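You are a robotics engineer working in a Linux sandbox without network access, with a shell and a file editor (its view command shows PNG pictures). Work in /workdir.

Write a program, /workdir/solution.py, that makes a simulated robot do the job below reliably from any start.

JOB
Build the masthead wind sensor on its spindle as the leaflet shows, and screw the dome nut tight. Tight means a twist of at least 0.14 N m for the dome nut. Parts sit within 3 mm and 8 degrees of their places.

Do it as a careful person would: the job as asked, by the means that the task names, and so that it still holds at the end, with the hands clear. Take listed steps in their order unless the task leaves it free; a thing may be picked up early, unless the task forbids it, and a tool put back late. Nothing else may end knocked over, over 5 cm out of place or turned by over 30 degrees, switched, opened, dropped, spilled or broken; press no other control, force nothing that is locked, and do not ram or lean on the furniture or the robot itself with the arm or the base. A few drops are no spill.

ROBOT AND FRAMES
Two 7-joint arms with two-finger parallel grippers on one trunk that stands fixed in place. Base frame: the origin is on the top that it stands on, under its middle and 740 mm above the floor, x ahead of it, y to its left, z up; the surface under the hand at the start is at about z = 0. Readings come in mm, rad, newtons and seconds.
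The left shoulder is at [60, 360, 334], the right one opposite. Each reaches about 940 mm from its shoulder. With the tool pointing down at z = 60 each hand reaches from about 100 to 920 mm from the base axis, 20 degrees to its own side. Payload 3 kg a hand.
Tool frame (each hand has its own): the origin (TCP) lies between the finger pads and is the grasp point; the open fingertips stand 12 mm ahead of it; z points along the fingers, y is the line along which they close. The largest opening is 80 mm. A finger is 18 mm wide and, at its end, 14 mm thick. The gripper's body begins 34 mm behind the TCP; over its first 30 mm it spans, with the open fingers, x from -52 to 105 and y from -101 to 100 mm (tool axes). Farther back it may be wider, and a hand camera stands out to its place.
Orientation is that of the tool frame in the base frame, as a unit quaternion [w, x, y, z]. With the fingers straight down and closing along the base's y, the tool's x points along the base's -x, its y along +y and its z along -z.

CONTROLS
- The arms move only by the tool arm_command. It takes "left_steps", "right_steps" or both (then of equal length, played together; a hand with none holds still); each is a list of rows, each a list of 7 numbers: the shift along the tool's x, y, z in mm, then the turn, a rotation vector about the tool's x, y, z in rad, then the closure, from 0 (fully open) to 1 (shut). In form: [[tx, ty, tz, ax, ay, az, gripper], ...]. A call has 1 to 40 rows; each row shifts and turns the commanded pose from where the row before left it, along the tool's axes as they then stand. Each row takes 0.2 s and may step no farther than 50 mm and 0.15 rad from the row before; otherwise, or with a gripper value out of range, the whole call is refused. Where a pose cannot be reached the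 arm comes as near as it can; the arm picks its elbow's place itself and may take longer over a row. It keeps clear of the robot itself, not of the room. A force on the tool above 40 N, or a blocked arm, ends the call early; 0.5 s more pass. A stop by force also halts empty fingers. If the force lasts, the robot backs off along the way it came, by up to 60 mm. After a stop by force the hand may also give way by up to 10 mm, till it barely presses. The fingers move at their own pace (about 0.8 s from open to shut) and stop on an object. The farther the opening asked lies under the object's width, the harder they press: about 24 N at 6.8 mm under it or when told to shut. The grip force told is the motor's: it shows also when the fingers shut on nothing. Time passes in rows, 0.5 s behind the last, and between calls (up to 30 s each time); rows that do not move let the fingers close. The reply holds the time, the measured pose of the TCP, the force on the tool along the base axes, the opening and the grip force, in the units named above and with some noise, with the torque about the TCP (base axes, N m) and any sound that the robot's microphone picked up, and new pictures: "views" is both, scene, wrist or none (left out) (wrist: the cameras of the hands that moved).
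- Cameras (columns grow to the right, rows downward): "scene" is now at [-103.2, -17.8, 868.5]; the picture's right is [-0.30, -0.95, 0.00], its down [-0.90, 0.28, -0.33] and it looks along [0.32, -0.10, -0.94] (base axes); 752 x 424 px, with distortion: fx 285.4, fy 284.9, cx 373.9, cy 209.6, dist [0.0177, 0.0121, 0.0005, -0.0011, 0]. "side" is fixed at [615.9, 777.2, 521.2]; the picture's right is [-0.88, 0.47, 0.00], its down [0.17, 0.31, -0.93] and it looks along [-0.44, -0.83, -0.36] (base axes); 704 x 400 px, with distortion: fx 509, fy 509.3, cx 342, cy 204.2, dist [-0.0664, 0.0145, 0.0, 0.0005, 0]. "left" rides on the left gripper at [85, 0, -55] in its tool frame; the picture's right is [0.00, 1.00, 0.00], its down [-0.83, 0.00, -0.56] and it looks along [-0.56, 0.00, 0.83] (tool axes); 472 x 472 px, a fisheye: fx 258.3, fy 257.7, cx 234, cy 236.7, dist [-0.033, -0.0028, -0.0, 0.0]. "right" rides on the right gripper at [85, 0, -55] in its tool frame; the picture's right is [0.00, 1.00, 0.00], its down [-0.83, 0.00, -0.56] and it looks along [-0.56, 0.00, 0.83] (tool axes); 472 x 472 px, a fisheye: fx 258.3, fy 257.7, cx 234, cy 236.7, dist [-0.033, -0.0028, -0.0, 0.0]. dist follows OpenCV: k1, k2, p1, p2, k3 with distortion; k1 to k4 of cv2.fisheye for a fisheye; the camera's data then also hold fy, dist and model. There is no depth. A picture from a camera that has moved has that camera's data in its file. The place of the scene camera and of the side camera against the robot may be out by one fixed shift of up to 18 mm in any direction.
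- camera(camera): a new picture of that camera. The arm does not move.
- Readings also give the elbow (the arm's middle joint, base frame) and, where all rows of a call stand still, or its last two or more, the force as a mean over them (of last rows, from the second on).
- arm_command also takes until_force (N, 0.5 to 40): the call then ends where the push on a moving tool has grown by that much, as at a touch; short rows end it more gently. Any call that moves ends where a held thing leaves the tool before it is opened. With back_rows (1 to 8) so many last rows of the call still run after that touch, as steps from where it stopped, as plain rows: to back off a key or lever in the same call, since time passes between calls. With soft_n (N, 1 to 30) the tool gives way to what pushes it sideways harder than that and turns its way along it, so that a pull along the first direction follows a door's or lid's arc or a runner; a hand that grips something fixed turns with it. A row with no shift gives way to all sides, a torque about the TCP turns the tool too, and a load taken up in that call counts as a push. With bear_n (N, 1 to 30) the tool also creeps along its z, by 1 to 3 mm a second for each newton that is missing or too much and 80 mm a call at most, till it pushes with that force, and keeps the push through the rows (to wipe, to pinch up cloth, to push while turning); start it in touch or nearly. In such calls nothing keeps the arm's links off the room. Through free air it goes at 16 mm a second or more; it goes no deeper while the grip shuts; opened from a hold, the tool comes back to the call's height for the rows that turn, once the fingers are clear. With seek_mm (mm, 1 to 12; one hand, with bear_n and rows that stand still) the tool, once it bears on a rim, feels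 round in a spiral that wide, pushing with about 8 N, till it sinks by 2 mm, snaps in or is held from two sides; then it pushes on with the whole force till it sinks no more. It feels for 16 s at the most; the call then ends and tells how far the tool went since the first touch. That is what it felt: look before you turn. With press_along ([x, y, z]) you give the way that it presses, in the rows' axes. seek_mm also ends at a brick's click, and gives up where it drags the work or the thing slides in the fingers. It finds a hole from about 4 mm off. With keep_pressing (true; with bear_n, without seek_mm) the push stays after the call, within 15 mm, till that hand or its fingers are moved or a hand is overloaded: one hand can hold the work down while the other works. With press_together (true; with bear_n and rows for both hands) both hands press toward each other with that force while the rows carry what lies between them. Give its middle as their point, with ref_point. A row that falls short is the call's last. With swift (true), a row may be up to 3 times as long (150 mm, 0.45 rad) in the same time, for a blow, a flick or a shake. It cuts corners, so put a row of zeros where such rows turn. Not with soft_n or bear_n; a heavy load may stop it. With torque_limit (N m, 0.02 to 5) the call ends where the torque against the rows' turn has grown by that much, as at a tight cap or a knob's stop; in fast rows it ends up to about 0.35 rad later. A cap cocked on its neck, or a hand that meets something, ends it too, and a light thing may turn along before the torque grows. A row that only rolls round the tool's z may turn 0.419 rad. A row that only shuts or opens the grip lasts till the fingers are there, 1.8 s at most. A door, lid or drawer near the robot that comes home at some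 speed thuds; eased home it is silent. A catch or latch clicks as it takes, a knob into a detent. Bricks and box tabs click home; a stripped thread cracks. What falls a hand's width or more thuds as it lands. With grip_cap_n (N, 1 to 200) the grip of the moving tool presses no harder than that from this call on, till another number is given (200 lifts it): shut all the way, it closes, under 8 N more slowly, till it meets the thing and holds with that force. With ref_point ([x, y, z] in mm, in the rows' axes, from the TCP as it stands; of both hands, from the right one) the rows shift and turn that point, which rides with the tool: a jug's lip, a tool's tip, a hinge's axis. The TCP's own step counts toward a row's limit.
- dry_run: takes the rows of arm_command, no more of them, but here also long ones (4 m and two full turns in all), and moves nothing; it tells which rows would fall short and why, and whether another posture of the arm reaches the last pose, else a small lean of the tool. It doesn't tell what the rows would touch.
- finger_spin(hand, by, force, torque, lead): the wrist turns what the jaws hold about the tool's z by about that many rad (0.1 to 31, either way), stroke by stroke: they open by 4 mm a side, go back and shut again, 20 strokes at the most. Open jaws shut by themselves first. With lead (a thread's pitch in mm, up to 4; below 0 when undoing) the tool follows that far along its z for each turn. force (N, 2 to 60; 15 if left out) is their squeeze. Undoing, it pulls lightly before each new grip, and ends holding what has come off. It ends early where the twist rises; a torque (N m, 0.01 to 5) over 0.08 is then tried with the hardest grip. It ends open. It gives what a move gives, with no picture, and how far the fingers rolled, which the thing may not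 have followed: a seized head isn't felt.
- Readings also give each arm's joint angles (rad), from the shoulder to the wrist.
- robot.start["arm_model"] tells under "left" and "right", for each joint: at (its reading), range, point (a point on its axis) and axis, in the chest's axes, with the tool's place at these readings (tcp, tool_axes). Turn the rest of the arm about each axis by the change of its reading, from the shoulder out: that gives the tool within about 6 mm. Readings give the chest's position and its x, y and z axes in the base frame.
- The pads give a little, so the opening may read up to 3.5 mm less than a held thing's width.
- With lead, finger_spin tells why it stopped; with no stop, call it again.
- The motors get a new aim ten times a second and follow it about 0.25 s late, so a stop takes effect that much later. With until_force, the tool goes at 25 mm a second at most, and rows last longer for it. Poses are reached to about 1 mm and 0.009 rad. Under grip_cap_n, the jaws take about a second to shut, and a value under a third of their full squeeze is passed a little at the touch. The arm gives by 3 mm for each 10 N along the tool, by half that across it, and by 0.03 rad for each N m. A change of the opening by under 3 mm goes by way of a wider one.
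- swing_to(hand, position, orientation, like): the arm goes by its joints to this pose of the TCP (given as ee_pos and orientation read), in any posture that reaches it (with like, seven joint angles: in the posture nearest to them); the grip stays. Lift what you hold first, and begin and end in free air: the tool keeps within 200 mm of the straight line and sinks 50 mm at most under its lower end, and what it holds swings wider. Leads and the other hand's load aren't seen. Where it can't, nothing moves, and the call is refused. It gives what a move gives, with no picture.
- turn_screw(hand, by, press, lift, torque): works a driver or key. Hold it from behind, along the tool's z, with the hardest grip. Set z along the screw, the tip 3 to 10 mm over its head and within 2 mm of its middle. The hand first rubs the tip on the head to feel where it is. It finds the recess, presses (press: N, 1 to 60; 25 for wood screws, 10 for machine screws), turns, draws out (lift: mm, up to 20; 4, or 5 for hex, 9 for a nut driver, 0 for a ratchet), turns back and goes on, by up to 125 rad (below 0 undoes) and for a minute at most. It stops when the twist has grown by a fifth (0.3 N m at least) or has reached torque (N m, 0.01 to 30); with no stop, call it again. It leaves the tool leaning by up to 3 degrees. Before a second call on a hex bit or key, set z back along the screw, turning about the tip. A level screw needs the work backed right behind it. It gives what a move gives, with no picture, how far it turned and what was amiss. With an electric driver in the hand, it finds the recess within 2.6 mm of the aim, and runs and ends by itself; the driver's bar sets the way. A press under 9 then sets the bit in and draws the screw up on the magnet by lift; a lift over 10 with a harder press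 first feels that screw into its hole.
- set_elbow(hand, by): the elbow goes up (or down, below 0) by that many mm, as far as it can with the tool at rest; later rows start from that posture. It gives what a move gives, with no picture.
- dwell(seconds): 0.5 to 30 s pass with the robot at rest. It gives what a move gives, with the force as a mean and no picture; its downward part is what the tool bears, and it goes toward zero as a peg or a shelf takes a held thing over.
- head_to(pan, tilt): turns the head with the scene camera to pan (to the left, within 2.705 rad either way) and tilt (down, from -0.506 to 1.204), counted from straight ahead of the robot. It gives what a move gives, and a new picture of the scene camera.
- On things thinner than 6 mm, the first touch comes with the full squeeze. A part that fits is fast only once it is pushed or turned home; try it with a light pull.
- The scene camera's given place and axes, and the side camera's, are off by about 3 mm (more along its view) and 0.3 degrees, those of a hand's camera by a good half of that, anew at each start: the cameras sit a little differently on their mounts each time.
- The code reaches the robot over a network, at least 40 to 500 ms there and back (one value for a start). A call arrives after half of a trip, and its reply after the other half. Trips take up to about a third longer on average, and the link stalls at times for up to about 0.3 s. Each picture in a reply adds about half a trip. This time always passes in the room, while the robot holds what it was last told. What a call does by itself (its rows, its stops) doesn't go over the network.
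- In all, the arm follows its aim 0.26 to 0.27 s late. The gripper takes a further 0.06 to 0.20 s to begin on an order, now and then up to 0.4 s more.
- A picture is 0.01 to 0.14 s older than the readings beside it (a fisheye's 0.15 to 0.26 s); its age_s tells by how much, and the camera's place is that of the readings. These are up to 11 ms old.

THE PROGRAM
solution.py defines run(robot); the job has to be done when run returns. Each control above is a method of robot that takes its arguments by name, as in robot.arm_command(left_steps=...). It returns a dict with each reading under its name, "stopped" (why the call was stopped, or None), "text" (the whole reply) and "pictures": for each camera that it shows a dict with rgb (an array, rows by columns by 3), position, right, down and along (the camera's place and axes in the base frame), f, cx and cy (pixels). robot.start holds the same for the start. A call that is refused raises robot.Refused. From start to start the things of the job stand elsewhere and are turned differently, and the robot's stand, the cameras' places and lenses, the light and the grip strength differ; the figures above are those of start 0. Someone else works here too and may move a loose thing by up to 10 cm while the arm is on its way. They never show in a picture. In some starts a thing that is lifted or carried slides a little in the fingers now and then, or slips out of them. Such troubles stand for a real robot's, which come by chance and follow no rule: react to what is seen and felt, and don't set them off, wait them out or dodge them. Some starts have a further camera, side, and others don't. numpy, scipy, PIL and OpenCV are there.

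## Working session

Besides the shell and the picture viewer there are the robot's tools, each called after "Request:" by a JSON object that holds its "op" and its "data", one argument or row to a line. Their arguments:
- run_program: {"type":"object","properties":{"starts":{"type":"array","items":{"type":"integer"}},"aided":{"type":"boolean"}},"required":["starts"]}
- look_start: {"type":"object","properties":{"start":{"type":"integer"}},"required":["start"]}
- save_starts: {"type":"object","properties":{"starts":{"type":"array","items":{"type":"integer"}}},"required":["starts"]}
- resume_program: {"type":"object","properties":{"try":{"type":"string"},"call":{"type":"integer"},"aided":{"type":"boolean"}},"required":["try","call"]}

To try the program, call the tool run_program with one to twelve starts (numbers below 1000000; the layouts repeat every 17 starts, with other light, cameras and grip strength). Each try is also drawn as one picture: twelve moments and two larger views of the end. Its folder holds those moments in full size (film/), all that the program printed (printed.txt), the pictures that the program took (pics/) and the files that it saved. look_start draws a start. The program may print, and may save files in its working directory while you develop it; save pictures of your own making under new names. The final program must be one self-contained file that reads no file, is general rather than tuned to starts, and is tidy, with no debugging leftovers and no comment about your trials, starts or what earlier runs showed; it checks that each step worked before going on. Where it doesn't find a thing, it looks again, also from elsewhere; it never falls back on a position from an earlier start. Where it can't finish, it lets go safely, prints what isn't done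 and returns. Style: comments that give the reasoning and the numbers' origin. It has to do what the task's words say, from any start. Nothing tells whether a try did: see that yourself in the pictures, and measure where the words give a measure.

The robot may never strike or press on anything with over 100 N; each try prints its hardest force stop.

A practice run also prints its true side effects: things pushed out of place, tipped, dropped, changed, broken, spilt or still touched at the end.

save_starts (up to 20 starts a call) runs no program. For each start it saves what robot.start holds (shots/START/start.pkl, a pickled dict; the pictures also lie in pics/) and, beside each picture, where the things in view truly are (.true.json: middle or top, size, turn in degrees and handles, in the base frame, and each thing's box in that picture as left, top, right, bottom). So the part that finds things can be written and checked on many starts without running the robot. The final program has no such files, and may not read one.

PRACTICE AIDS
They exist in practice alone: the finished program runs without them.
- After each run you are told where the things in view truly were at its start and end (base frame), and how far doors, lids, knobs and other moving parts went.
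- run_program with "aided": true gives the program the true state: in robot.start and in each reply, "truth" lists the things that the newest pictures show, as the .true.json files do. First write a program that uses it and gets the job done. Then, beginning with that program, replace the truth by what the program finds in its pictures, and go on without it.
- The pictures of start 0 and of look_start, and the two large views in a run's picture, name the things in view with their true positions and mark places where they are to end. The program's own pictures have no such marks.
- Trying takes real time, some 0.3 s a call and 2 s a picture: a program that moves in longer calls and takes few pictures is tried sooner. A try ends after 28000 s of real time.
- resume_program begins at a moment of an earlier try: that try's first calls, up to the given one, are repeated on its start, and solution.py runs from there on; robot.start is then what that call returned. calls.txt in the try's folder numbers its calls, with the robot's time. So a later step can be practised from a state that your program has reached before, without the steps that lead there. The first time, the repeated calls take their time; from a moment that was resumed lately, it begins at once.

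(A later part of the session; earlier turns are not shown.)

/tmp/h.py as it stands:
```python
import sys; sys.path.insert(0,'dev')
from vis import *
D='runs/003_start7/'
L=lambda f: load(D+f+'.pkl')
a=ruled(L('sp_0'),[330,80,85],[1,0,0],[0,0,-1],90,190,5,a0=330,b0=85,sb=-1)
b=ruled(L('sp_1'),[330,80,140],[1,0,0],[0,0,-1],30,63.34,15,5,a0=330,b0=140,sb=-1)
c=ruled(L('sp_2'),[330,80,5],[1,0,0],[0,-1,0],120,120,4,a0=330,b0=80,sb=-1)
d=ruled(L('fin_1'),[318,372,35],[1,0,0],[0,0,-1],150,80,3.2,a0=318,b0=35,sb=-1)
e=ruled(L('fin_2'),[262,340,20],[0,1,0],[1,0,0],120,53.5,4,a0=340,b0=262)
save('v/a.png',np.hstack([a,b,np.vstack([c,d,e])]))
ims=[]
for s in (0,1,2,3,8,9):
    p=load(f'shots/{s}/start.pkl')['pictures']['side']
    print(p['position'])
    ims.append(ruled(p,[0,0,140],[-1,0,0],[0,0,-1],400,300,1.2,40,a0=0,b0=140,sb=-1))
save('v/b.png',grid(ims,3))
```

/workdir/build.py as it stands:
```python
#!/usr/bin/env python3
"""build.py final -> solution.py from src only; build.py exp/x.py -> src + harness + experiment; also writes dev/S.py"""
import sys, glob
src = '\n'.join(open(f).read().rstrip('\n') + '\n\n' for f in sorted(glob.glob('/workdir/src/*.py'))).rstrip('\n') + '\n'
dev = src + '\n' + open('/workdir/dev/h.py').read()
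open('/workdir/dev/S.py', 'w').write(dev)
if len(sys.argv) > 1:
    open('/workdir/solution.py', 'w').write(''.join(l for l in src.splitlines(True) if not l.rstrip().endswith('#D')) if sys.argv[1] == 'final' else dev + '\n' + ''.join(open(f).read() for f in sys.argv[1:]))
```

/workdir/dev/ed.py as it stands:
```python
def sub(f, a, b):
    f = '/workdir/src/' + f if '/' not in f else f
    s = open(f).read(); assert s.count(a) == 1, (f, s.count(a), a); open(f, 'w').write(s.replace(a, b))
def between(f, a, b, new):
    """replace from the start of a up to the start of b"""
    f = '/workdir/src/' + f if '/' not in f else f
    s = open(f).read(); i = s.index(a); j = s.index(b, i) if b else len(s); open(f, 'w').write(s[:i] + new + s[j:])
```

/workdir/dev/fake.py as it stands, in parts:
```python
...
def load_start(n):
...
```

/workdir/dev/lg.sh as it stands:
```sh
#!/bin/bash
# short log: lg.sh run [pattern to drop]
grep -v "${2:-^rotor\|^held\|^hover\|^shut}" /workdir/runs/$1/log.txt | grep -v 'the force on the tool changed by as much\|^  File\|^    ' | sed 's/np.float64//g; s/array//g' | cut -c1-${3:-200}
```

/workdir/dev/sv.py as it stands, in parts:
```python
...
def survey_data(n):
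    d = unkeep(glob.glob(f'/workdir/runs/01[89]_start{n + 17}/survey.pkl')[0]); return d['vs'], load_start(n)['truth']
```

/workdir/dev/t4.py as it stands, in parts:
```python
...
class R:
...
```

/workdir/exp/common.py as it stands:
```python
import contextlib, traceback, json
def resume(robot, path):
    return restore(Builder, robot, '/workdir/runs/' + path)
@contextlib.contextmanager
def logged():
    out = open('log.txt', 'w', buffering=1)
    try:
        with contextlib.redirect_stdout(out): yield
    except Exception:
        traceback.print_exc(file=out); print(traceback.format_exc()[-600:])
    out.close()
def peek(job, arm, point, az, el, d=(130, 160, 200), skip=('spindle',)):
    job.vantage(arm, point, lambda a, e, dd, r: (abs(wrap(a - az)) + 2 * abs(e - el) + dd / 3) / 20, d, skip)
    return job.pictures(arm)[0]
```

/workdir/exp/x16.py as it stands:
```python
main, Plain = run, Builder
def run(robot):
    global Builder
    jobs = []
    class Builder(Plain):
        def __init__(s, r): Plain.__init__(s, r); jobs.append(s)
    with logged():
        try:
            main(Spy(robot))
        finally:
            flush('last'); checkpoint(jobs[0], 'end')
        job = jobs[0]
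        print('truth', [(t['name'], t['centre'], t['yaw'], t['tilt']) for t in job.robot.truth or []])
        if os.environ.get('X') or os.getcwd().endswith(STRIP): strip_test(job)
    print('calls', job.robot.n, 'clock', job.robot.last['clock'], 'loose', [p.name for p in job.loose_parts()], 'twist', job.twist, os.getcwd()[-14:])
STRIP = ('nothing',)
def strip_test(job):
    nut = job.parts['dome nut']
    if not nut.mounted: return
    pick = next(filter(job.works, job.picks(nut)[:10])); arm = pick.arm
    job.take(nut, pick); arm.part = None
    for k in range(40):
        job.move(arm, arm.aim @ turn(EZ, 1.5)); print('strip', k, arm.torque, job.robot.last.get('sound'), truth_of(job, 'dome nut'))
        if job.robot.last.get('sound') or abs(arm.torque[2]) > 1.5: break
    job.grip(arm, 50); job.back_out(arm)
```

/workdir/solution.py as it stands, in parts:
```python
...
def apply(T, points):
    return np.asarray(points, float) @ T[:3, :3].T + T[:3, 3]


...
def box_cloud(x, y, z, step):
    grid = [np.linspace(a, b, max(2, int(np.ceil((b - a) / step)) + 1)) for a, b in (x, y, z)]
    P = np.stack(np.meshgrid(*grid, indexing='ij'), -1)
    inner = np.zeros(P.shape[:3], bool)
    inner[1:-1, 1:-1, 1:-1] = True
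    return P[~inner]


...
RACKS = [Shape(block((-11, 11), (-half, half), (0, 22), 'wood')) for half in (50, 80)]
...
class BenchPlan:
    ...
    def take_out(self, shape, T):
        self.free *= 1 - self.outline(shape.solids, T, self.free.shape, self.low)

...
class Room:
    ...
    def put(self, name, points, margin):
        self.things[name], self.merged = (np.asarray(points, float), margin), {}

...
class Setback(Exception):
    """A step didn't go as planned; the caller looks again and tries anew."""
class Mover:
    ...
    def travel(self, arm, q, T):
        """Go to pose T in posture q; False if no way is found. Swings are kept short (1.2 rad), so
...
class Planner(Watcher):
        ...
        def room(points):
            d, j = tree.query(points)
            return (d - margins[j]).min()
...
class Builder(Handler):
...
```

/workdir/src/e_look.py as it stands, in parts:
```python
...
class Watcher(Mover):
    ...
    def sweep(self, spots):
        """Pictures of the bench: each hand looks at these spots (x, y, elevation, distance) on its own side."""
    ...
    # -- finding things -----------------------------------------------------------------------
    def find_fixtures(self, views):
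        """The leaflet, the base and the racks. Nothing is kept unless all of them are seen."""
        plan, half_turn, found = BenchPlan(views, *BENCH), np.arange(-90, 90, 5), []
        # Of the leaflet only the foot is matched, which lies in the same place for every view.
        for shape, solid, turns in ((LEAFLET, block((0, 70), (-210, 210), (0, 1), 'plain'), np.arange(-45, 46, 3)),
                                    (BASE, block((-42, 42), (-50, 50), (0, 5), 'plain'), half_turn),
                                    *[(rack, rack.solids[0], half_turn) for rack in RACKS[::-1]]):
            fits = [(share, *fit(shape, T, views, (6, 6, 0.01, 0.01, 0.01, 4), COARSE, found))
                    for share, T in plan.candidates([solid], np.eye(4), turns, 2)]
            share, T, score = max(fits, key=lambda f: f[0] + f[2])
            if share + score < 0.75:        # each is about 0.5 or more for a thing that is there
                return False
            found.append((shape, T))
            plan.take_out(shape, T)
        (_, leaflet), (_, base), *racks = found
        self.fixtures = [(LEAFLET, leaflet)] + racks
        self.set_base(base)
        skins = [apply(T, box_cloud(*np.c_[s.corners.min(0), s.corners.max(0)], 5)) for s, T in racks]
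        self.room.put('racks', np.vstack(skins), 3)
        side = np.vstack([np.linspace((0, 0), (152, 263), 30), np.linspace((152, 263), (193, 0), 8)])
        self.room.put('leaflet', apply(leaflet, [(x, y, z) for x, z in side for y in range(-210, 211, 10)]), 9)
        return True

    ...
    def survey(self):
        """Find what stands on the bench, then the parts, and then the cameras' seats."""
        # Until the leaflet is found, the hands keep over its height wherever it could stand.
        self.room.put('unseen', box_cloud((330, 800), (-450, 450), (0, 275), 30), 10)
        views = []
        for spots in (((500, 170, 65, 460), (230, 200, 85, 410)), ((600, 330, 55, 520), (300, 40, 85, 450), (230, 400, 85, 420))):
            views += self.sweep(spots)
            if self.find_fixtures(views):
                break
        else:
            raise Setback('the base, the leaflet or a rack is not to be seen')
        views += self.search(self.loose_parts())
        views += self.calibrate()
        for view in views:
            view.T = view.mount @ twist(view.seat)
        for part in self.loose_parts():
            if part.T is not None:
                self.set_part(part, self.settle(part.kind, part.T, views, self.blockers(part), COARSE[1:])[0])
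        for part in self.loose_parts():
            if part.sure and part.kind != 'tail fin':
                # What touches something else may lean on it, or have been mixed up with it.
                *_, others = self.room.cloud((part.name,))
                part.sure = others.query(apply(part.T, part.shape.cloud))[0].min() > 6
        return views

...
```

View /workdir/v/leaf_all.png

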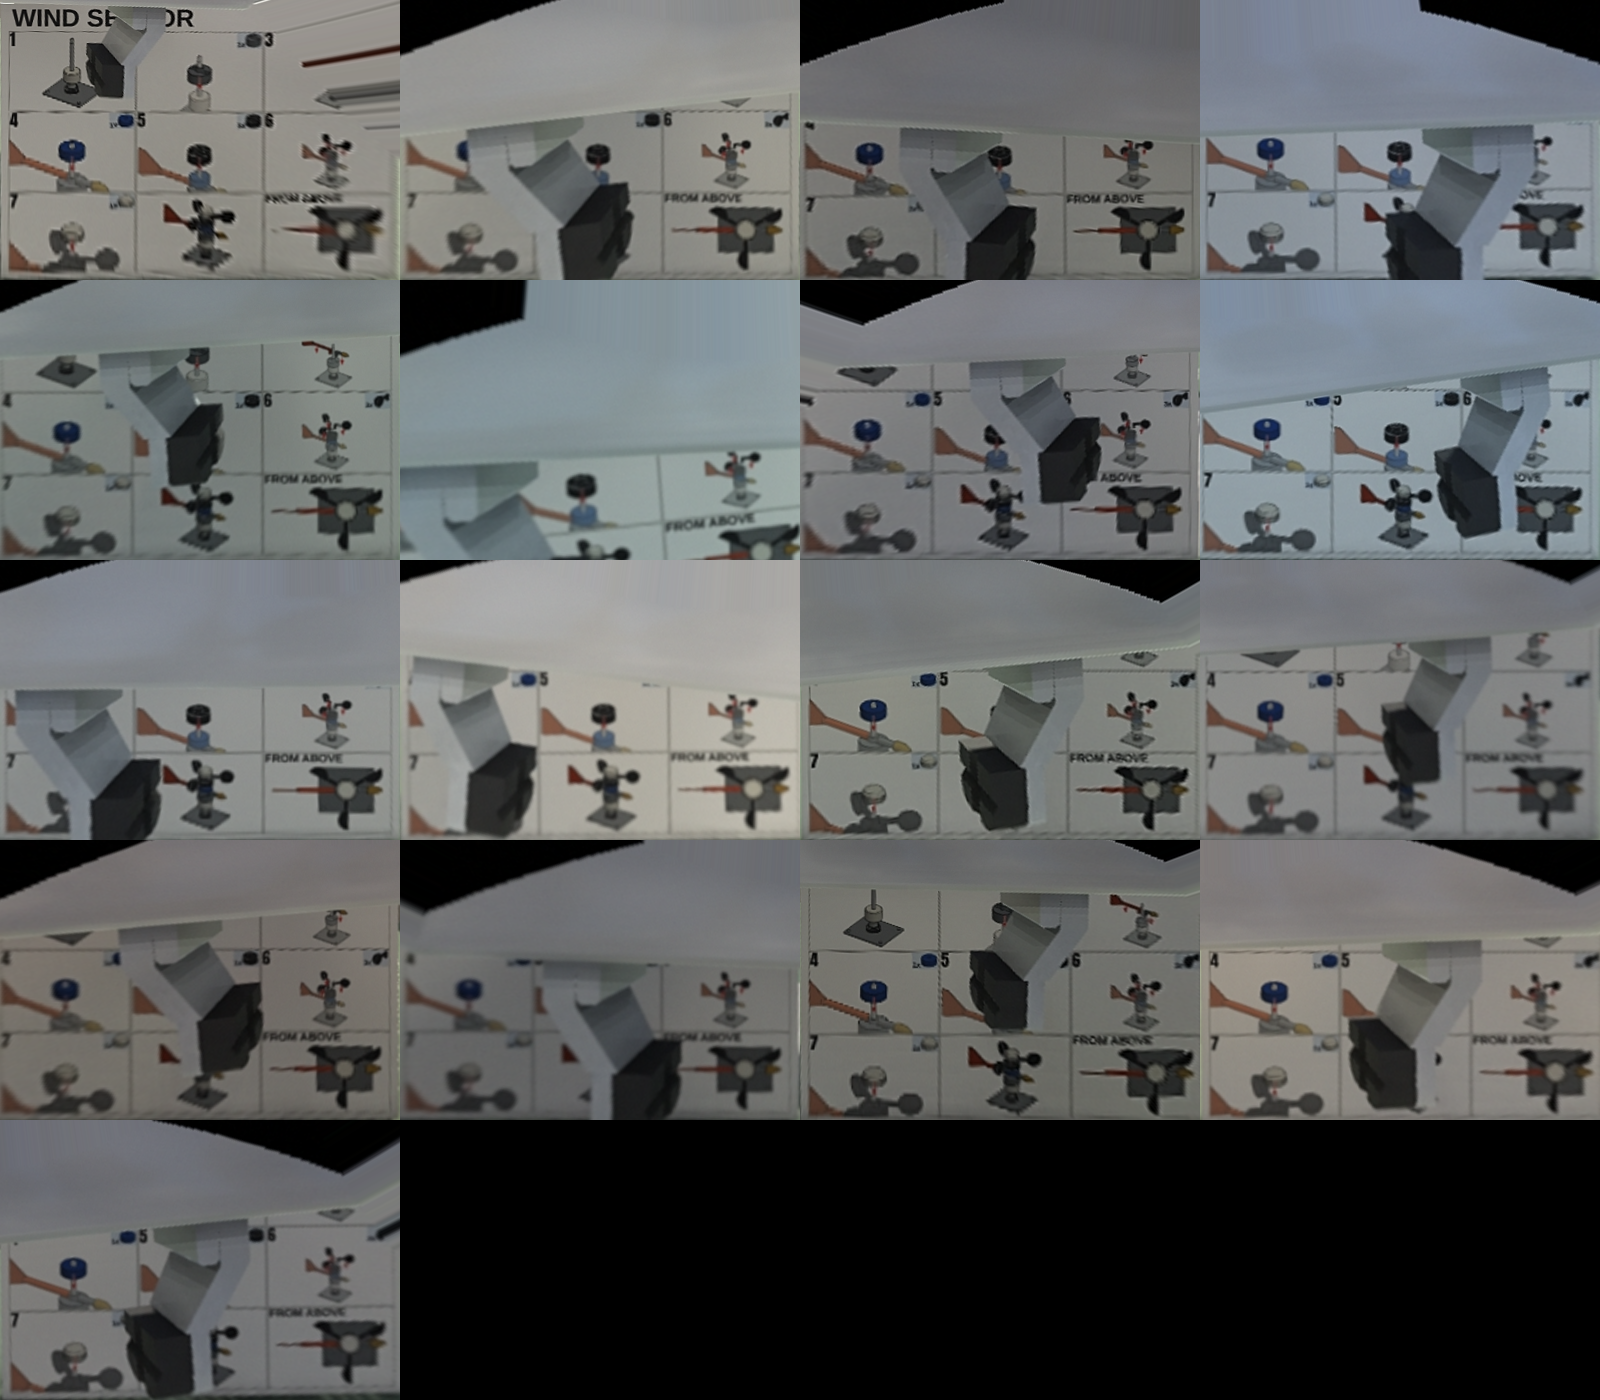

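```bash
cd /workdir/dev; python3 - <<'E'
from ed import *
E = 'e_look.py'
sub(E, '''    def find_fixtures(self, views):
        """The leaflet, the base and the racks. Nothing is kept unless all of them are seen."""
''', '''    def find_fixtures(self, views, last):
        """The leaflet, the base and the racks. Nothing is kept unless all of them are seen; but after
        the last look the job goes on without a rack, which is lower than the hands travel."""
''')
between(E, "            if share + score < 0.75:", "        (_, leaflet), (_, base), *racks = found", """            if share + score > 0.75:        # they come to over 1 for a thing that is there
                found.append((shape, T))
                plan.take_out(shape, T)
            elif not (last and shape in RACKS):
                return False
""")
between(E, "        skins = [apply(T, box_cloud(", "        side = np.vstack([np.linspace((0, 0), (152, 263), 30)", """        for k, (rack, T) in enumerate(racks):
            self.room.put(f'rack {k}', apply(T, box_cloud(*np.c_[rack.corners.min(0), rack.corners.max(0)], 5)), 3)
""")
sub(E, """        for spots in (((500, 170, 65, 460), (230, 200, 85, 410)), ((600, 330, 55, 520), (300, 40, 85, 450), (230, 400, 85, 420))):
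            views += self.sweep(spots)
            if self.find_fixtures(views):
                break
        else:
            raise Setback('the base, the leaflet or a rack is not to be seen')
""", """        for last, spots in ((False, ((500, 170, 65, 460), (230, 200, 85, 410))),
                            (True, ((600, 330, 55, 520), (300, 40, 85, 450), (230, 400, 85, 420)))):
            views += self.sweep(spots)
            if self.find_fixtures(views, last):
                break
        else:
            raise Setback('the base or the leaflet is not to be seen')
""")
E
cd ..; python3 build.py final; sed -n '/def find_fixtures/,/def settle/p' solution.py; cd dev; python3 - <<'E'
from t8 import *
from sv import survey_data
vs, truth = survey_data(3); job = Builder(R(load_start(3))); print(job.find_fixtures(vs[:4], False), list(job.room.things), job.base[:2, 3])
E
md5sum ../solution.py
```

```text
    def find_fixtures(self, views, last):
        """The leaflet, the base and the racks. Nothing is kept unless all of them are seen; but after
        the last look the job goes on without a rack, which is lower than the hands travel."""
        plan, half_turn, found = BenchPlan(views, *BENCH), np.arange(-90, 90, 5), []
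        # Of the leaflet only the foot is matched, which lies in the same place for every view.
        for shape, solid, turns in ((LEAFLET, block((0, 70), (-210, 210), (0, 1), 'plain'), np.arange(-45, 46, 3)),
                                    (BASE, block((-42, 42), (-50, 50), (0, 5), 'plain'), half_turn),
                                    *[(rack, rack.solids[0], half_turn) for rack in RACKS[::-1]]):
            fits = [(share, *fit(shape, T, views, (6, 6, 0.01, 0.01, 0.01, 4), COARSE, found))
                    for share, T in plan.candidates([solid], np.eye(4), turns, 2)]
            share, T, score = max(fits, key=lambda f: f[0] + f[2])
            if share + score > 0.75:        # they come to over 1 for a thing that is there
                found.append((shape, T))
                plan.take_out(shape, T)
            elif not (last and shape in RACKS):
                return False
        (_, leaflet), (_, base), *racks = found
        self.fixtures = [(LEAFLET, leaflet)] + racks
        self.set_base(base)
        for k, (rack, T) in enumerate(racks):
            self.room.put(f'rack {k}', apply(T, box_cloud(*np.c_[rack.corners.min(0), rack.corners.max(0)], 5)), 3)
        side = np.vstack([np.linspace((0, 0), (152, 263), 30), np.linspace((152, 263), (193, 0), 8)])
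        self.room.put('leaflet', apply(leaflet, [(x, y, z) for x, z in side for y in range(-210, 211, 10)]), 9)
        return True

    def settle(self, kind, T, views, blockers, rounds=COARSE):
True ['stand', 'head', 'left foot', 'right foot', 'base', 'spindle', 'rack 0', 'rack 1', 'leaflet'] [319.42  78.73]
039551b34ecd3a17be5e1753fa598cd9  ../solution.py
```

Request:
{"op": "run_program", "data": {
  "starts": [71,72,73,74]
}}

```text
start 71: the program ran to its end; ended at 1102 s after 421 calls; force stops 0; side effects: none; picture: runs/038_start71/film.png
truly, at the start (base frame, mm): vane hub middle [312.0, 202.0, 15.0], turned 174.0 degrees; spacer collar middle [321.0, 304.0, 8.0], turned 101.0 degrees; cup hub middle [272.0, -36.0, 15.0], turned -82.0 degrees; tail fin middle [318.0, 372.0, 34.0], turned 0.0 degrees; nose weight middle [393.0, 230.0, 7.0], turned 167.0 degrees; cup arm middle [208.0, 122.0, 7.0], turned 59.0 degrees; cup arm middle [72.0, -133.0, 7.0], turned -114.0 degrees; cup arm middle [445.0, 12.0, 7.0], turned 161.0 degrees; dome nut middle [351.0, -52.0, 11.0], turned -75.0 degrees; leaflet middle [673.0, 56.0, 133.0], turned -93.0 degrees
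truly, at the end (base frame, mm): vane hub middle [320.0, 80.0, 77.0], turned 92.0 degrees; spacer collar middle [320.0, 80.0, 99.0], turned -104.0 degrees; cup hub middle [320.0, 80.0, 122.0], turned -56.0 degrees; tail fin middle [317.0, 152.0, 88.0], turned 92.0 degrees; nose weight middle [321.0, 42.0, 80.0], turned -88.0 degrees; cup arm middle [344.0, 116.0, 130.0], turned 64.0 degrees; cup arm middle [277.0, 83.0, 130.0], turned -176.0 degrees; cup arm middle [339.0, 42.0, 130.0], turned -56.0 degrees; dome nut middle [320.0, 80.0, 147.0], turned -41.0 degrees
Setback: the spacer collar is not where it was
The sensor is built; the dome nut is tight at 0.54 N m.

start 72: the program ran to its end; ended at 1470 s after 615 calls; force stops 2, the hardest at 40 N; side effects: none; picture: runs/038_start72/film.png
truly, at the start (base frame, mm): vane hub middle [354.0, -150.0, 15.0], turned 98.0 degrees; spacer collar middle [245.0, 153.0, 8.0], turned 141.0 degrees; cup hub middle [137.0, -2.0, 15.0], turned 146.0 degrees; tail fin middle [268.0, 322.0, 34.0], turned 0.0 degrees; nose weight middle [228.0, 35.0, 12.0], turned 34.0 degrees; cup arm middle [344.0, 193.0, 7.0], turned 124.0 degrees; cup arm middle [221.0, -264.0, 7.0], turned 114.0 degrees; cup arm middle [310.0, -92.0, 7.0], turned 98.0 degrees; dome nut middle [374.0, -8.0, 11.0], turned -88.0 degrees; leaflet middle [561.0, -93.0, 133.0], turned -95.0 degrees
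truly, at the end (base frame, mm): vane hub middle [270.0, 30.0, 77.0], turned 90.0 degrees; spacer collar middle [270.0, 30.0, 99.0], turned 135.0 degrees; cup hub middle [270.0, 30.0, 122.0], turned -55.0 degrees; tail fin middle [270.0, 102.0, 88.0], turned 90.0 degrees; nose weight middle [270.0, -8.0, 80.0], turned -90.0 degrees; cup arm middle [292.0, 67.0, 130.0], turned 65.0 degrees; cup arm middle [290.0, -8.0, 130.0], turned -55.0 degrees; cup arm middle [227.0, 32.0, 130.0], turned -174.0 degrees; dome nut middle [270.0, 30.0, 147.0], turned -166.0 degrees
Setback: the hand was held up on its way to the nose weight
Setback: no free way for the right arm
Setback: no free way for the right arm
The sensor is built; the dome nut is tight at 0.37 N m.

start 73: the program ran to its end; ended at 1099 s after 468 calls; force stops 0; side effects: none; picture: runs/038_start73/film.png
truly, at the start (base frame, mm): vane hub middle [344.0, 267.0, 15.0], turned 119.0 degrees; spacer collar middle [234.0, 145.0, 8.0], turned 1.0 degrees; cup hub middle [399.0, -75.0, 15.0], turned -48.0 degrees; tail fin middle [318.0, 322.0, 34.0], turned 0.0 degrees; nose weight middle [369.0, 162.0, 7.0], turned 52.0 degrees; cup arm middle [286.0, -25.0, 9.0], turned -162.0 degrees; cup arm middle [398.0, -232.0, 7.0], turned 36.0 degrees; cup arm middle [221.0, -356.0, 7.0], turned -145.0 degrees; dome nut middle [239.0, -150.0, 11.0], turned -104.0 degrees; leaflet middle [670.0, -71.0, 133.0], turned -86.0 degrees
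truly, at the end (base frame, mm): vane hub middle [320.0, 30.0, 77.0], turned 96.0 degrees; spacer collar middle [320.0, 30.0, 99.0], turned -37.0 degrees; cup hub middle [320.0, 30.0, 122.0], turned -63.0 degrees; tail fin middle [313.0, 102.0, 88.0], turned 96.0 degrees; nose weight middle [324.0, -8.0, 80.0], turned -84.0 degrees; cup arm middle [348.0, 62.0, 130.0], turned 57.0 degrees; cup arm middle [335.0, -11.0, 130.0], turned -63.0 degrees; cup arm middle [278.0, 38.0, 130.0], turned 177.0 degrees; dome nut middle [320.0, 30.0, 147.0], turned -130.0 degrees
The sensor is built; the dome nut is tight at 0.56 N m.

start 74: the program ran to its end; ended at 1099 s after 448 calls; force stops 0; side effects: none; picture: runs/038_start74/film.png
truly, at the start (base frame, mm): vane hub middle [364.0, -113.0, 15.0], turned -174.0 degrees; spacer collar middle [199.0, 121.0, 8.0], turned -1.0 degrees; cup hub middle [411.0, 134.0, 15.0], turned 83.0 degrees; tail fin middle [318.0, 372.0, 34.0], turned 0.0 degrees; nose weight middle [365.0, -46.0, 7.0], turned 11.0 degrees; cup arm middle [494.0, -260.0, 7.0], turned 151.0 degrees; cup arm middle [327.0, -8.0, 7.0], turned 15.0 degrees; cup arm middle [365.0, -303.0, 7.0], turned -50.0 degrees; dome nut middle [214.0, -144.0, 11.0], turned -40.0 degrees; leaflet middle [583.0, -3.0, 133.0], turned -94.0 degrees
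truly, at the end (base frame, mm): vane hub middle [320.0, 80.0, 77.0], turned -90.0 degrees; spacer collar middle [320.0, 80.0, 99.0], turned 84.0 degrees; cup hub middle [320.0, 80.0, 122.0], turned 57.0 degrees; tail fin middle [321.0, 152.0, 88.0], turned 90.0 degrees; nose weight middle [319.0, 42.0, 80.0], turned -90.0 degrees; cup arm middle [335.0, 39.0, 130.0], turned -63.0 degrees; cup arm middle [348.0, 113.0, 130.0], turned 57.0 degrees; cup arm middle [278.0, 87.0, 130.0], turned 177.0 degrees; dome nut middle [320.0, 80.0, 147.0], turned 64.0 degrees
Setback: no way to park the right arm
The sensor is built; the dome nut is tight at 0.44 N m.
```

```bash
cd /workdir; ls runs/038_start72; head -5 runs/038_start72/calls.txt | cut -c1-300; grep -n -i 'stop\|refus' runs/038_start72/calls.txt | cut -c1-260 | head -60
```

```text
calls.txt
film
film.png
pics
printed.txt
solution.py
1 1.9 s swing_to
2 4.2 s swing_to
3 5.3 s dwell
4 5.5 s camera
5 7.4 s swing_to
```

View /workdir/runs/038_start72/film.png

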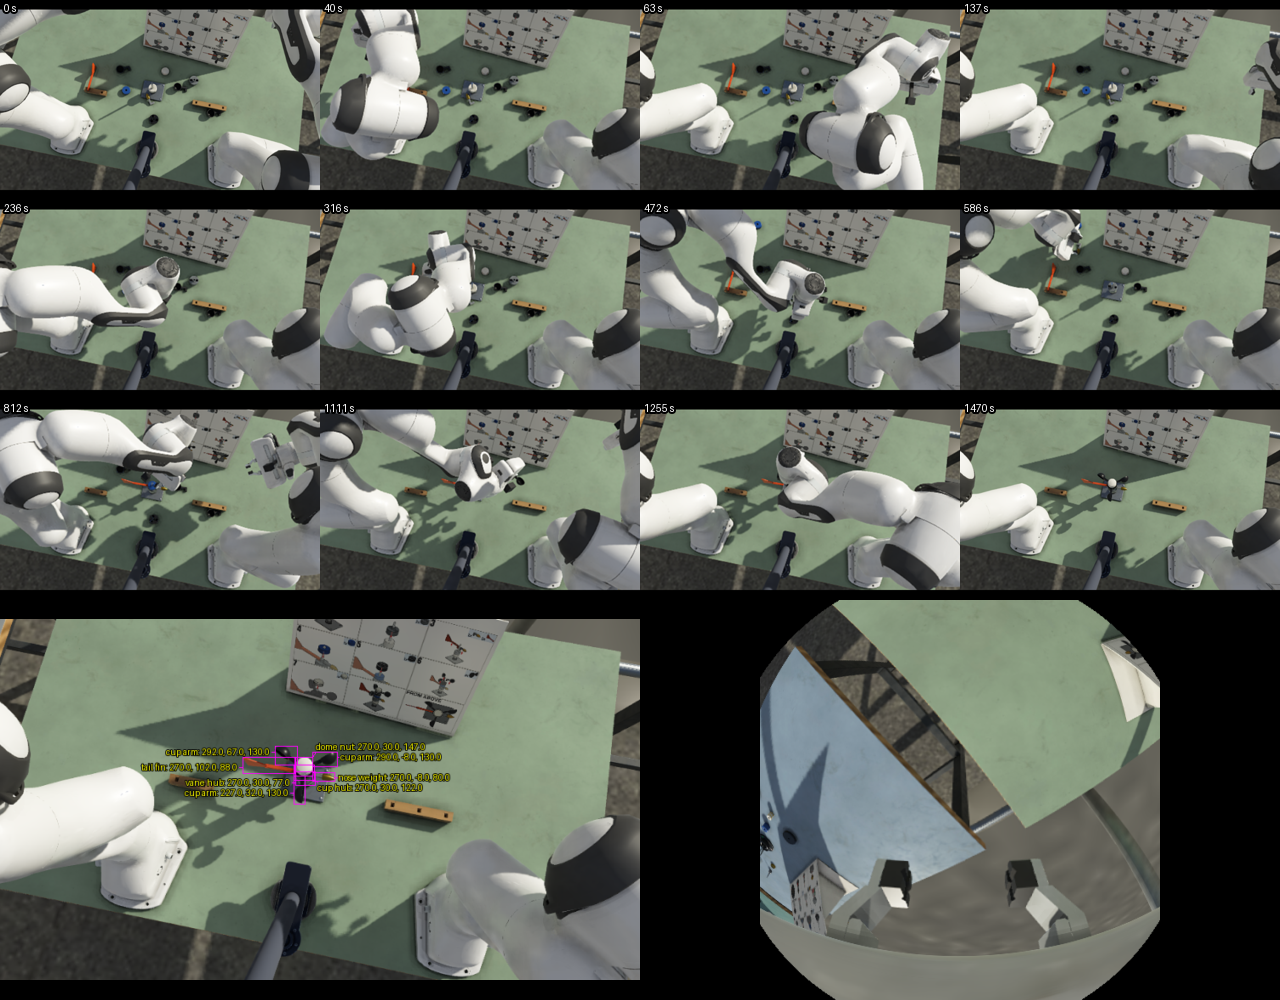

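```bash
cd /workdir; cat runs/038_start72/printed.txt; python3 - <<'E'
L = [l.split() for l in open('runs/038_start72/calls.txt')]
out = []; last = 0
for n, t, _, name, *r in L:
    out.append(f"{n}:{name[:2] if name != 'finger_spin' else 'SPIN'}{float(t) - last:.0f}"); last = float(t)
print(' '.join(out))
E
ls runs/038_start72/pics | head -5; ls runs/038_start72/film
```

```text
Setback: the hand was held up on its way to the nose weight
Setback: no free way for the right arm
Setback: no free way for the right arm
The sensor is built; the dome nut is tight at 0.37 N m.
1:sw2 2:sw2 3:dw1 4:ca0 5:sw2 6:dw1 7:ca0 8:sw3 9:sw3 10:dw1 11:ca0 12:sw2 13:dw1 14:ca0 15:sw9 16:sw2 17:dw1 18:ca0 19:sw2 20:dw1 21:ca0 22:sw3 23:dw1 24:ca0 25:sw4 26:dw1 27:ca0 28:sw2 29:sw3 30:sw2 31:dw1 32:ca0 33:sw3 34:sw2 35:dw1 36:ca0 37:sw3 38:dw1 39:ca0 40:sw3 41:dw1 42:ca0 43:sw32 44:sw3 45:sw3 46:dw1 47:ca0 48:sw3 49:dw1 50:ca0 51:sw3 52:sw2 53:dw1 54:ca0 55:sw3 56:dw1 57:ca0 58:sw2 59:sw3 60:sw3 61:dw1 62:ca0 63:sw3 64:sw1 65:dw1 66:ca0 67:sw3 68:sw2 69:dw1 70:ca0 71:sw3 72:dw1 73:ca0 74:sw32 75:dw1 76:ca0 77:sw2 78:dw1 79:ca0 80:sw2 81:dw1 82:ca0 83:sw3 84:sw2 85:dw1 86:ca0 87:sw3 88:sw2 89:sw3 90:sw2 91:dw1 92:ca0 93:sw2 94:dw1 95:ca0 96:sw3 97:sw2 98:sw2 99:dw1 100:ca0 101:sw3 102:sw2 103:dw1 104:ca0 105:sw13 106:sw2 107:dw1 108:ca0 109:sw3 110:sw2 111:sw2 112:sw2 113:sw2 114:dw1 115:ca0 116:sw6 117:sw2 118:sw2 119:sw2 120:sw3 121:dw1 122:ca0 123:sw3 124:sw2 125:sw2 126:dw1 127:ca0 128:sw20 129:sw2 130:sw2 131:sw2 132:ar1 133:sw2 134:sw2 135:dw1 136:ca0 137:ar1 138:ar3 139:ar2 140:ar2 141:sw2 142:sw2 143:ar3 144:ar2 145:ar2 146:sw3 147:dw1 148:ca0 149:sw2 150:sw2 151:sw2 152:dw1 153:ca0 154:sw31 155:ar1 156:sw2 157:sw2 158:dw1 159:ca0 160:ar1 161:ar3 162:ar2 163:ar2 164:sw2 165:sw1 166:sw4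 167:dw1 168:ca0 169:ca0 170:ar1 171:ar7 172:ar2 173:ar2 174:dw1 175:ca0 176:ca0 177:sw15 178:ar1 179:sw2 180:sw2 181:sw2 182:sw2 183:sw1 184:dw1 185:ca0 186:ar1 187:ar3 188:ar2 189:ar2 190:sw2 191:dw1 192:ca0 193:sw3 194:sw2 195:sw2 196:sw2 197:sw1 198:dw1 199:ca0 200:ar15 201:sw2 202:sw1 203:dw1 204:ca0 205:ar1 206:ar3 207:ar1 208:ar2 209:sw2 210:sw3 211:sw2 212:ar3 213:ar1 214:ar2 215:sw3 216:sw2 217:dw1 218:ca0 219:sw3 220:sw2 221:dw1 222:ca0 223:ar8 224:sw2 225:dw1 226:ca0 227:ar1 228:ar3 229:ar2 230:ar1 231:sw3 232:sw2 233:ar1 234:sw4 235:sw2 236:sw3 237:sw2 238:sw1 239:sw1 240:sw3 241:sw2 242:sw2 243:sw2 244:sw2 245:sw1 246:ar3 247:ar1 248:ar2 249:sw3 250:dw1 251:ca0 252:sw3 253:sw2 254:dw1 255:ca0 256:ar8 257:sw2 258:sw2 259:dw1 260:ca0 261:ar1 262:ar3 263:ar2 264:ar2 265:sw1 266:sw2 267:sw1 268:sw3 269:sw2 270:ar6 271:dw1 272:ca0 273:ca0 274:ar2 275:ar2 276:ar1 277:ar1 278:ar3 279:sw2 280:sw2 281:sw2 282:sw3 283:sw2 284:sw2 285:sw2 286:sw3 287:dw1 288:ca0 289:ca0 290:ar8 291:ar6 292:ar3 293:ar2 294:ar2 295:dw1 296:ca0 297:ca0 298:sw8 299:ar1 300:sw2 301:sw2 302:dw1 303:ca0 304:ar1 305:ar2 306:ar1 307:ar1 308:sw2 309:sw2 310:sw5 311:dw1 312:ca0 313:ca0 314:sw8 315:sw1 316:sw4 317:dw1 318:ca0 319:ca0 320:sw7 321:sw1 322:sw5 323:dw1 324:ca0 325:ca0 326:ar2 327:ar6 328:ar4 329:ar1 330:ar2 331:dw1 332:ca0 333:ca0 334:sw15 335:sw2 336:sw2 337:sw2 338:ar1 339:sw3 340:sw2 341:dw1 342:ca0 343:ar1 344:ar3 345:ar2 346:ar1 347:sw2 348:sw2 349:sw11 350:sw2 351:dw1 352:ca0 353:ca0 354:ar1 355:ar5 356:ar2 357:ar2 358:dw1 359:ca0 360:ca0 361:sw7 362:sw2 363:ar1 364:sw2 365:sw2 366:sw2 367:dw1 368:ca0 369:ar1 370:ar3 371:ar2 372:ar2 373:sw3 374:sw2 375:sw2 376:sw4 377:sw2 378:sw2 379:dw1 380:ca0 381:ca0 382:ar1 383:ar4 384:ar1 385:ar2 386:dw1 387:ca0 388:ca0 389:sw8 390:sw3 391:ar1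 392:sw2 393:sw2 394:sw1 395:dw1 396:ca0 397:ar1 398:ar3 399:ar2 400:ar2 401:sw2 402:sw2 403:sw2 404:ar2 405:sw2 406:sw2 407:ar6 408:dw1 409:ca0 410:ca0 411:ar2 412:ar2 413:ar1 414:ar1 415:ar3 416:sw3 417:sw2 418:sw2 419:sw3 420:sw3 421:sw2 422:dw1 423:ca0 424:ca0 425:ar4 426:ar4 427:ar1 428:ar2 429:dw1 430:ca0 431:ca0 432:sw9 433:sw2 434:ar1 435:sw2 436:sw2 437:sw2 438:sw2 439:dw1 440:ca0 441:ar1 442:ar3 443:ar1 444:ar2 445:sw1 446:sw2 447:ar1 448:sw2 449:ar6 450:dw1 451:ca0 452:ca0 453:ar1 454:ar2 455:ar1 456:ar1 457:ar3 458:sw2 459:sw2 460:sw2 461:sw2 462:sw2 463:sw1 464:sw3 465:sw2 466:dw1 467:ca0 468:ca0 469:ar2 470:ar4 471:ar5 472:ar1 473:ar2 474:dw1 475:ca0 476:ca0 477:sw7 478:ar1 479:sw2 480:sw2 481:sw2 482:sw2 483:sw1 484:sw2 485:sw2 486:sw2 487:sw2 488:sw2 489:sw6 490:sw2 491:sw2 492:dw1 493:ca0 494:ar1 495:ar3 496:ar2 497:ar2 498:sw3 499:sw3 500:sw2 501:sw2 502:ar1 503:sw1 504:sw3 505:sw3 506:sw1 507:ar6 508:dw1 509:ca0 510:ca0 511:ar2 512:ar2 513:ar1 514:ar2 515:ar3 516:sw2 517:sw2 518:sw2 519:sw2 520:sw2 521:sw2 522:sw3 523:sw2 524:dw1 525:ca0 526:ca0 527:ar2 528:ar4 529:ar1 530:ar2 531:dw1 532:ca0 533:ca0 534:sw4 535:sw2 536:sw4 537:sw1 538:dw1 539:ca0 540:sw2 541:sw2 542:sw2 543:dw1 544:ca0 545:sw23 546:sw2 547:ar1 548:sw3 549:sw2 550:sw2 551:sw2 552:dw1 553:ca0 554:ar1 555:ar3 556:ar2 557:ar2 558:sw3 559:sw3 560:sw1 561:sw3 562:sw2 563:dw1 564:ca0 565:ca0 566:ar4 567:ar2 568:sw2 569:sw2 570:SPIN30 571:ar1 572:SPIN30 573:ar1 574:SPIN30 575:ar1 576:SPIN30 577:ar1 578:SPIN30 579:ar1 580:SPIN38 581:ar1 582:ar1 583:ar1 584:ar1 585:ar1 586:ar2 587:ar2 588:sw3 589:sw3 590:dw1 591:ca0 592:sw4 593:sw2 594:sw2 595:dw1 596:ca0 597:sw21 598:sw3 599:sw2
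000_left.json
000_left.png
000_right.json
000_right.png
000_scene.json
00_0s.png
01_40s.png
02_63s.png
03_137s.png
04_236s.png
05_316s.png
06_472s.png
07_586s.png
08_812s.png
09_1111s.png
10_1255s.png
11_1470s.png
```

```bash
cd /workdir; cp solution.py /tmp/final_v1.py; cp -r src /tmp/src_v1; sed -n '1,/^def checkpoint/p' dev/h.py; python3 build.py exp/common.py exp/x16.py
```

```text
# dev harness, appended after the src pieces
import pickle, time, sys, os, copy
from PIL import Image
np.set_printoptions(precision=2, suppress=True, linewidth=170)
class Spy:
    """counts calls, keeps the last reply"""
    def __init__(s, robot, n=0): s.r, s.n, s.start, s.Refused, s.last, s.truth = robot, n, robot.start, robot.Refused, robot.start, robot.start.get('truth')
    def __getattr__(s, k):
        f = getattr(s.r, k)
        def g(**kw):
            s.n += 1
            r = f(**kw)
            if 'clock' in r: s.last = r
            if r.get('truth'): s.truth = r['truth']
            if r.get('stopped'): print('   [%d] %s stopped: %s' % (s.n, k, r['stopped']))
            if 'sound' in r and r['sound']: print('   [%d] sound: %s' % (s.n, r['sound']))
            return r
        return g
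def checkpoint(job, tag):
```

Request:
{"op": "run_program", "data": {
  "starts": [72,74],
  "aided": true
}}

```text
start 72: the program ran to its end; ended at 1661 s after 652 calls; force stops 0; side effects: none; picture: runs/039_start72/film.png
truly, at the start (base frame, mm): vane hub middle [354.0, -150.0, 15.0], turned 98.0 degrees; spacer collar middle [245.0, 153.0, 8.0], turned 141.0 degrees; cup hub middle [137.0, -2.0, 15.0], turned 146.0 degrees; tail fin middle [268.0, 322.0, 34.0], turned 0.0 degrees; nose weight middle [228.0, 35.0, 12.0], turned 34.0 degrees; cup arm middle [344.0, 193.0, 7.0], turned 124.0 degrees; cup arm middle [221.0, -264.0, 7.0], turned 114.0 degrees; cup arm middle [310.0, -92.0, 7.0], turned 98.0 degrees; dome nut middle [374.0, -8.0, 11.0], turned -88.0 degrees; leaflet middle [561.0, -93.0, 133.0], turned -95.0 degrees
truly, at the end (base frame, mm): vane hub middle [270.0, 30.0, 77.0], turned 92.0 degrees; spacer collar middle [270.0, 30.0, 99.0], turned 148.0 degrees; cup hub middle [270.0, 30.0, 122.0], turned -177.0 degrees; tail fin middle [268.0, 102.0, 88.0], turned 92.0 degrees; nose weight middle [271.0, -8.0, 80.0], turned -88.0 degrees; cup arm middle [227.0, 34.0, 130.0], turned -177.0 degrees; cup arm middle [289.0, -9.0, 130.0], turned -57.0 degrees; cup arm middle [295.0, 65.0, 130.0], turned 63.0 degrees; dome nut middle [270.0, 30.0, 147.0], turned 96.0 degrees
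calls 652 clock 1661.4 loose [] twist 0.34 ns/039_start72

start 74: the program ran to its end; ended at 1133 s after 439 calls; force stops 0; side effects: none; picture: runs/039_start74/film.png
truly, at the start (base frame, mm): vane hub middle [364.0, -113.0, 15.0], turned -174.0 degrees; spacer collar middle [199.0, 121.0, 8.0], turned -1.0 degrees; cup hub middle [411.0, 134.0, 15.0], turned 83.0 degrees; tail fin middle [318.0, 372.0, 34.0], turned 0.0 degrees; nose weight middle [365.0, -46.0, 7.0], turned 11.0 degrees; cup arm middle [494.0, -260.0, 7.0], turned 151.0 degrees; cup arm middle [327.0, -8.0, 7.0], turned 15.0 degrees; cup arm middle [365.0, -303.0, 7.0], turned -50.0 degrees; dome nut middle [214.0, -144.0, 11.0], turned -40.0 degrees; leaflet middle [583.0, -3.0, 133.0], turned -94.0 degrees
truly, at the end (base frame, mm): vane hub middle [320.0, 80.0, 77.0], turned -90.0 degrees; spacer collar middle [320.0, 80.0, 99.0], turned 77.0 degrees; cup hub middle [320.0, 80.0, 122.0], turned 56.0 degrees; tail fin middle [320.0, 152.0, 88.0], turned 90.0 degrees; nose weight middle [320.0, 42.0, 80.0], turned -90.0 degrees; cup arm middle [335.0, 40.0, 130.0], turned -64.0 degrees; cup arm middle [278.0, 88.0, 130.0], turned 177.0 degrees; cup arm middle [349.0, 113.0, 130.0], turned 56.0 degrees; dome nut middle [320.0, 80.0, 147.0], turned -43.0 degrees
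calls 439 clock 1133.3 loose [] twist 0.5 ns/039_start74
```

```bash
cd /workdir; bash dev/lg.sh 039_start72 '^rotor\|^held\|^\[.*spin\|^[0-9.]* \[{' 200
```

```text
search vane hub [ 353. -151.] 1.26; nose weight [225.  36.] 0.68; tail fin [267. 321.] 1.13; spacer collar [244. 151.] 1.41; cup hub [136.  -2.] 1.22; cup arm 1 [344. 191.] 1.02; cup arm 2 [309. -92.]
search vane hub [ 353. -151.] 1.26; nose weight [227.  35.] 0.80; tail fin [267. 321.] 1.05; spacer collar [244. 152.] 1.32; cup hub [136.  -3.] 1.27; cup arm 1 [309. -92.] 1.02; cup arm 2 [344. 192.]
cal right 4 0.83 [270.02  30.13] [-0.07  0.29  3.14] [0.04 0.11 0.03]
cal left 4 0.79 [270.03  29.86] [ 0.68 -0.07  1.38] [-0.03  0.12 -0.02]
hover spacer collar left d=[ 0.89  0.01 -0.35] r=[ 0.5 -1.3  0.3] 0.88
shut left spacer collar 37.2 37.8 0
== checkpoint prepared at call 150 clock 332.6
plan vane hub right 0.2 right 1.1
hover vane hub right d=[0.28 0.44 0.32] r=[-0.4  0.  -0.5] 0.81
shut right vane hub 42.0 43.0 0
down vane hub d=[-0.22  0.13  0.84] r=[0.2 0.1 0. ] [-0.4 -0.1  0.2]
placed vane hub d=[ 0.21 -0.32  0.08] r=[-0.9 -0.6 -0.7] 0.68
== checkpoint vanehub at call 174 clock 398.7
hover nose weight left d=[ 0.38 -0.09 -0.51] r=[ 0.2 -1.4  0.1] 0.69
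shut left nose weight 7.1 7.2 0
plan nose weight left 4.6 right 1.7
hover nose weight left d=[ 0.42  0.24 -0.05] r=[-1.7 -0.8  1.4] 0.65
shut left nose weight 55.9 56.69136431536738 0
shut right nose weight 7.0 8.0 0
down nose weight d=[ 0.34 -1.11 -0.35] r=[-0.1 -0.1 -0.1] [-0.7 -0.3 -0.1]
placed nose weight d=[0.36 0.58 1.14] r=[ 5.4  0.5 -1.6] 0.64
== checkpoint noseweight at call 251 clock 570.3
plan tail fin right 4.0 right 2.6
hover tail fin right d=[ 1.07 -0.56  0.  ] r=[-0.2 -0.2  0.2] 0.85
shut right tail fin 7.8 8.0 0
down tail fin d=[0.16 0.81 0.42] r=[ 0.1 -0.2  0. ] [ 0.7  0.5 -0.7]
placed tail fin d=[0.12 0.34 0.42] r=[-3.3 -0.1 -0.7] 0.83
placed nose weight d=[-0.52  0.35 -1.53] r=[-0.1  0.8  0.1] 0.72
== checkpoint tailfin at call 277 clock 627.7
plan spacer collar left 0.4 left 0.9
hover spacer collar left d=[-0.01  0.14 -0.32] r=[-0.6  0.3  0.3] 0.83
shut left spacer collar 36.1 37.8 0
down spacer collar d=[ 0.1  -0.37 -0.  ] r=[ 0.1 -0.1 -0.1] [-0.3 -1.3  0.3]
placed spacer collar d=[ 0.21 -0.62  0.48] r=[-2.9 -0.5  0.1] 0.81
== checkpoint spacercollar at call 305 clock 724.7
plan cup hub left 0.6 left 0.9
hover cup hub left d=[-0.83  0.44 -0.84] r=[-0.1 -0.7 -0.2] 0.65
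shut left cup hub 42.2 43.0 0
down cup hub d=[-0.83 -0.06  0.32] r=[ 0.  -0.1  0.2] [-3.9 -1.   2.1]
placed cup hub d=[-1.04 -0.23  0.08] r=[-1.3  0.6 -0.3] 0.62
== checkpoint cuphub at call 331 clock 775.9
plan cup arm 1 right 1.7 left 0.5
hover cup arm 1 right d=[0.1  0.41 0.34] r=[-0.6 -0.1  0.9] 0.72
shut right cup arm 1 37.1 36.5 0
shut left cup arm 1 7.3 7.4 0
down cup arm 1 d=[ 0.29 -0.12 -1.11] r=[-0.1 -0.  -0. ] [-0.9 -1.2  1.1]
placed cup arm 1 d=[-1.06  0.24 -1.55] r=[-1.2  2.8 -0.9] 0.72
== checkpoint cuparm1 at call 372 clock 854.9
plan cup arm 2 right 2.0 left 1.3
hover cup arm 2 right d=[-0.48 -0.55 -0.15] r=[0.  0.5 0.5] 0.73
shut right cup arm 2 34.8 36.5 0
   [389] swing_to stopped: stopped (right hand): the held thing left the tool; the commanded pose is now the measured one
slip cup arm 2 0.2 stopped (right hand): the held thing left the tool; the commanded pose is now the measured one
Setback: the cup arm 2 slipped in the fingers
search cup arm 2 [ 220. -264.] 0.99; cup arm 3 [496. 183.] 0.93; dome nut [374.  -8.] 1.21 missing []
plan cup arm 2 right 4.9 left 1.2
hover cup arm 2 right d=[0.31 0.13 0.25] r=[ 0.7 -1.6  0. ] 0.66
shut right cup arm 2 36.8 36.5 0
shut left cup arm 2 0.0 7.4 0
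Setback: the fingers did not close on the cup arm 2 as planned
plan cup arm 2 right 1.2 left 0.3
hover cup arm 2 right d=[0.11 0.16 0.31] r=[-0.2 -0.3  0.8] 0.73
shut right cup arm 2 35.1 36.5 0
shut left cup arm 2 7.1 7.4 0
down cup arm 2 d=[ 0.05  0.34 11.02] r=[-0.   0.1  0.2] [-0.8  1.7  2.2]
   [522] arm_command stopped: stopped in row 4 (left hand): it sank and bears again, or is held from two sides; the commanded pose is now the measured one
sought cup arm 2 d=[0.05 0.99 0.32] r=[-0.7  0.   0.2] [ 0.   0.3 -0.1]
placed cup arm 2 d=[-0.57  0.24  1.66] r=[5.9 3.1 1.1] 0.74
placed cup arm 1 d=[ 0.47  0.22 -0.09] r=[-4.3  2.4  0.8] 0.67
== checkpoint cuparm2 at call 527 clock 1180.5
plan cup arm 3 left 2.2 right 1.4
hover cup arm 3 left d=[ 0.35 -0.06 -1.52] r=[-1.1  2.6 -1.5] 0.53
shut left cup arm 3 37.0 36.5 0
shut right cup arm 3 7.4 7.4 0
down cup arm 3 d=[0.56 0.61 9.64] r=[-0.2  0.2  0.3] [-2.  -0.1  1.8]
   [582] arm_command stopped: stopped in row 4 (right hand): it sank and bears again, or is held from two sides; the commanded pose is now the measured one
sought cup arm 3 d=[ 0.25  0.1  -0.97] r=[ 0.1 -0.5 -0.3] [-0.2  0.9  0.8]
placed cup arm 3 d=[-0.43  0.89 -0.4 ] r=[-3.2 -3.   2.6] 0.7
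placed cup arm 1 d=[-0.72 -0.35  1.82] r=[-5.2  2.7  0.1] 0.69
placed cup arm 2 d=[2.46 2.25 2.95] r=[ 6.7  2.5 -2.6] 0.61
== checkpoint cuparm3 at call 587 clock 1326.0
placed cup arm 2 d=[ 0.21  0.13 -0.29] r=[3.5 0.6 1.4] 0.61
== checkpoint cuparm2 at call 595 clock 1343.3
plan dome nut right 0.6 right 0.3
hover dome nut right d=[ 0.27 -0.64  0.32] r=[-0.4  0.5 -0.4] 0.65
shut right dome nut 34.4 36.4 0
down dome nut d=[0.13 0.68 1.2 ] r=[-0.3 -0.1 -0.1] [ 0.6 -3.3 -0.1]
== checkpoint nut_on at call 616 clock 1388.4
   [630] finger_spin stopped: the twist at the wrist rose to the torque asked for
twists [0.17 0.32 0.34] [{'centre': [270.0, 30.0, 147.0], 'yaw': 95.0, 'tilt': 0}] [{'centre': [270.0, 30.0, 122.0], 'yaw': -177.0, 'tilt': 0}] [{'centre': [270.0, 30.0, 77.0], 'yaw': 92.0, 'tilt': 0}
== checkpoint tight at call 636 clock 1609.7
placed dome nut d=[ 0.01 -0.33  0.51] r=[-0.6  0.7 -0.1] 0.61
The sensor is built; the dome nut is tight at 0.34 N m.
== checkpoint end at call 652 clock 1661.4
truth [('vane hub', [270.0, 30.0, 77.0], 92.0, 0), ('spacer collar', [270.0, 30.0, 99.0], 148.0, 0), ('cup hub', [270.0, 30.0, 122.0], -177.0, 0), ('tail fin', [268.0, 102.0, 88.0], 92.0, 4), ('nose w
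```

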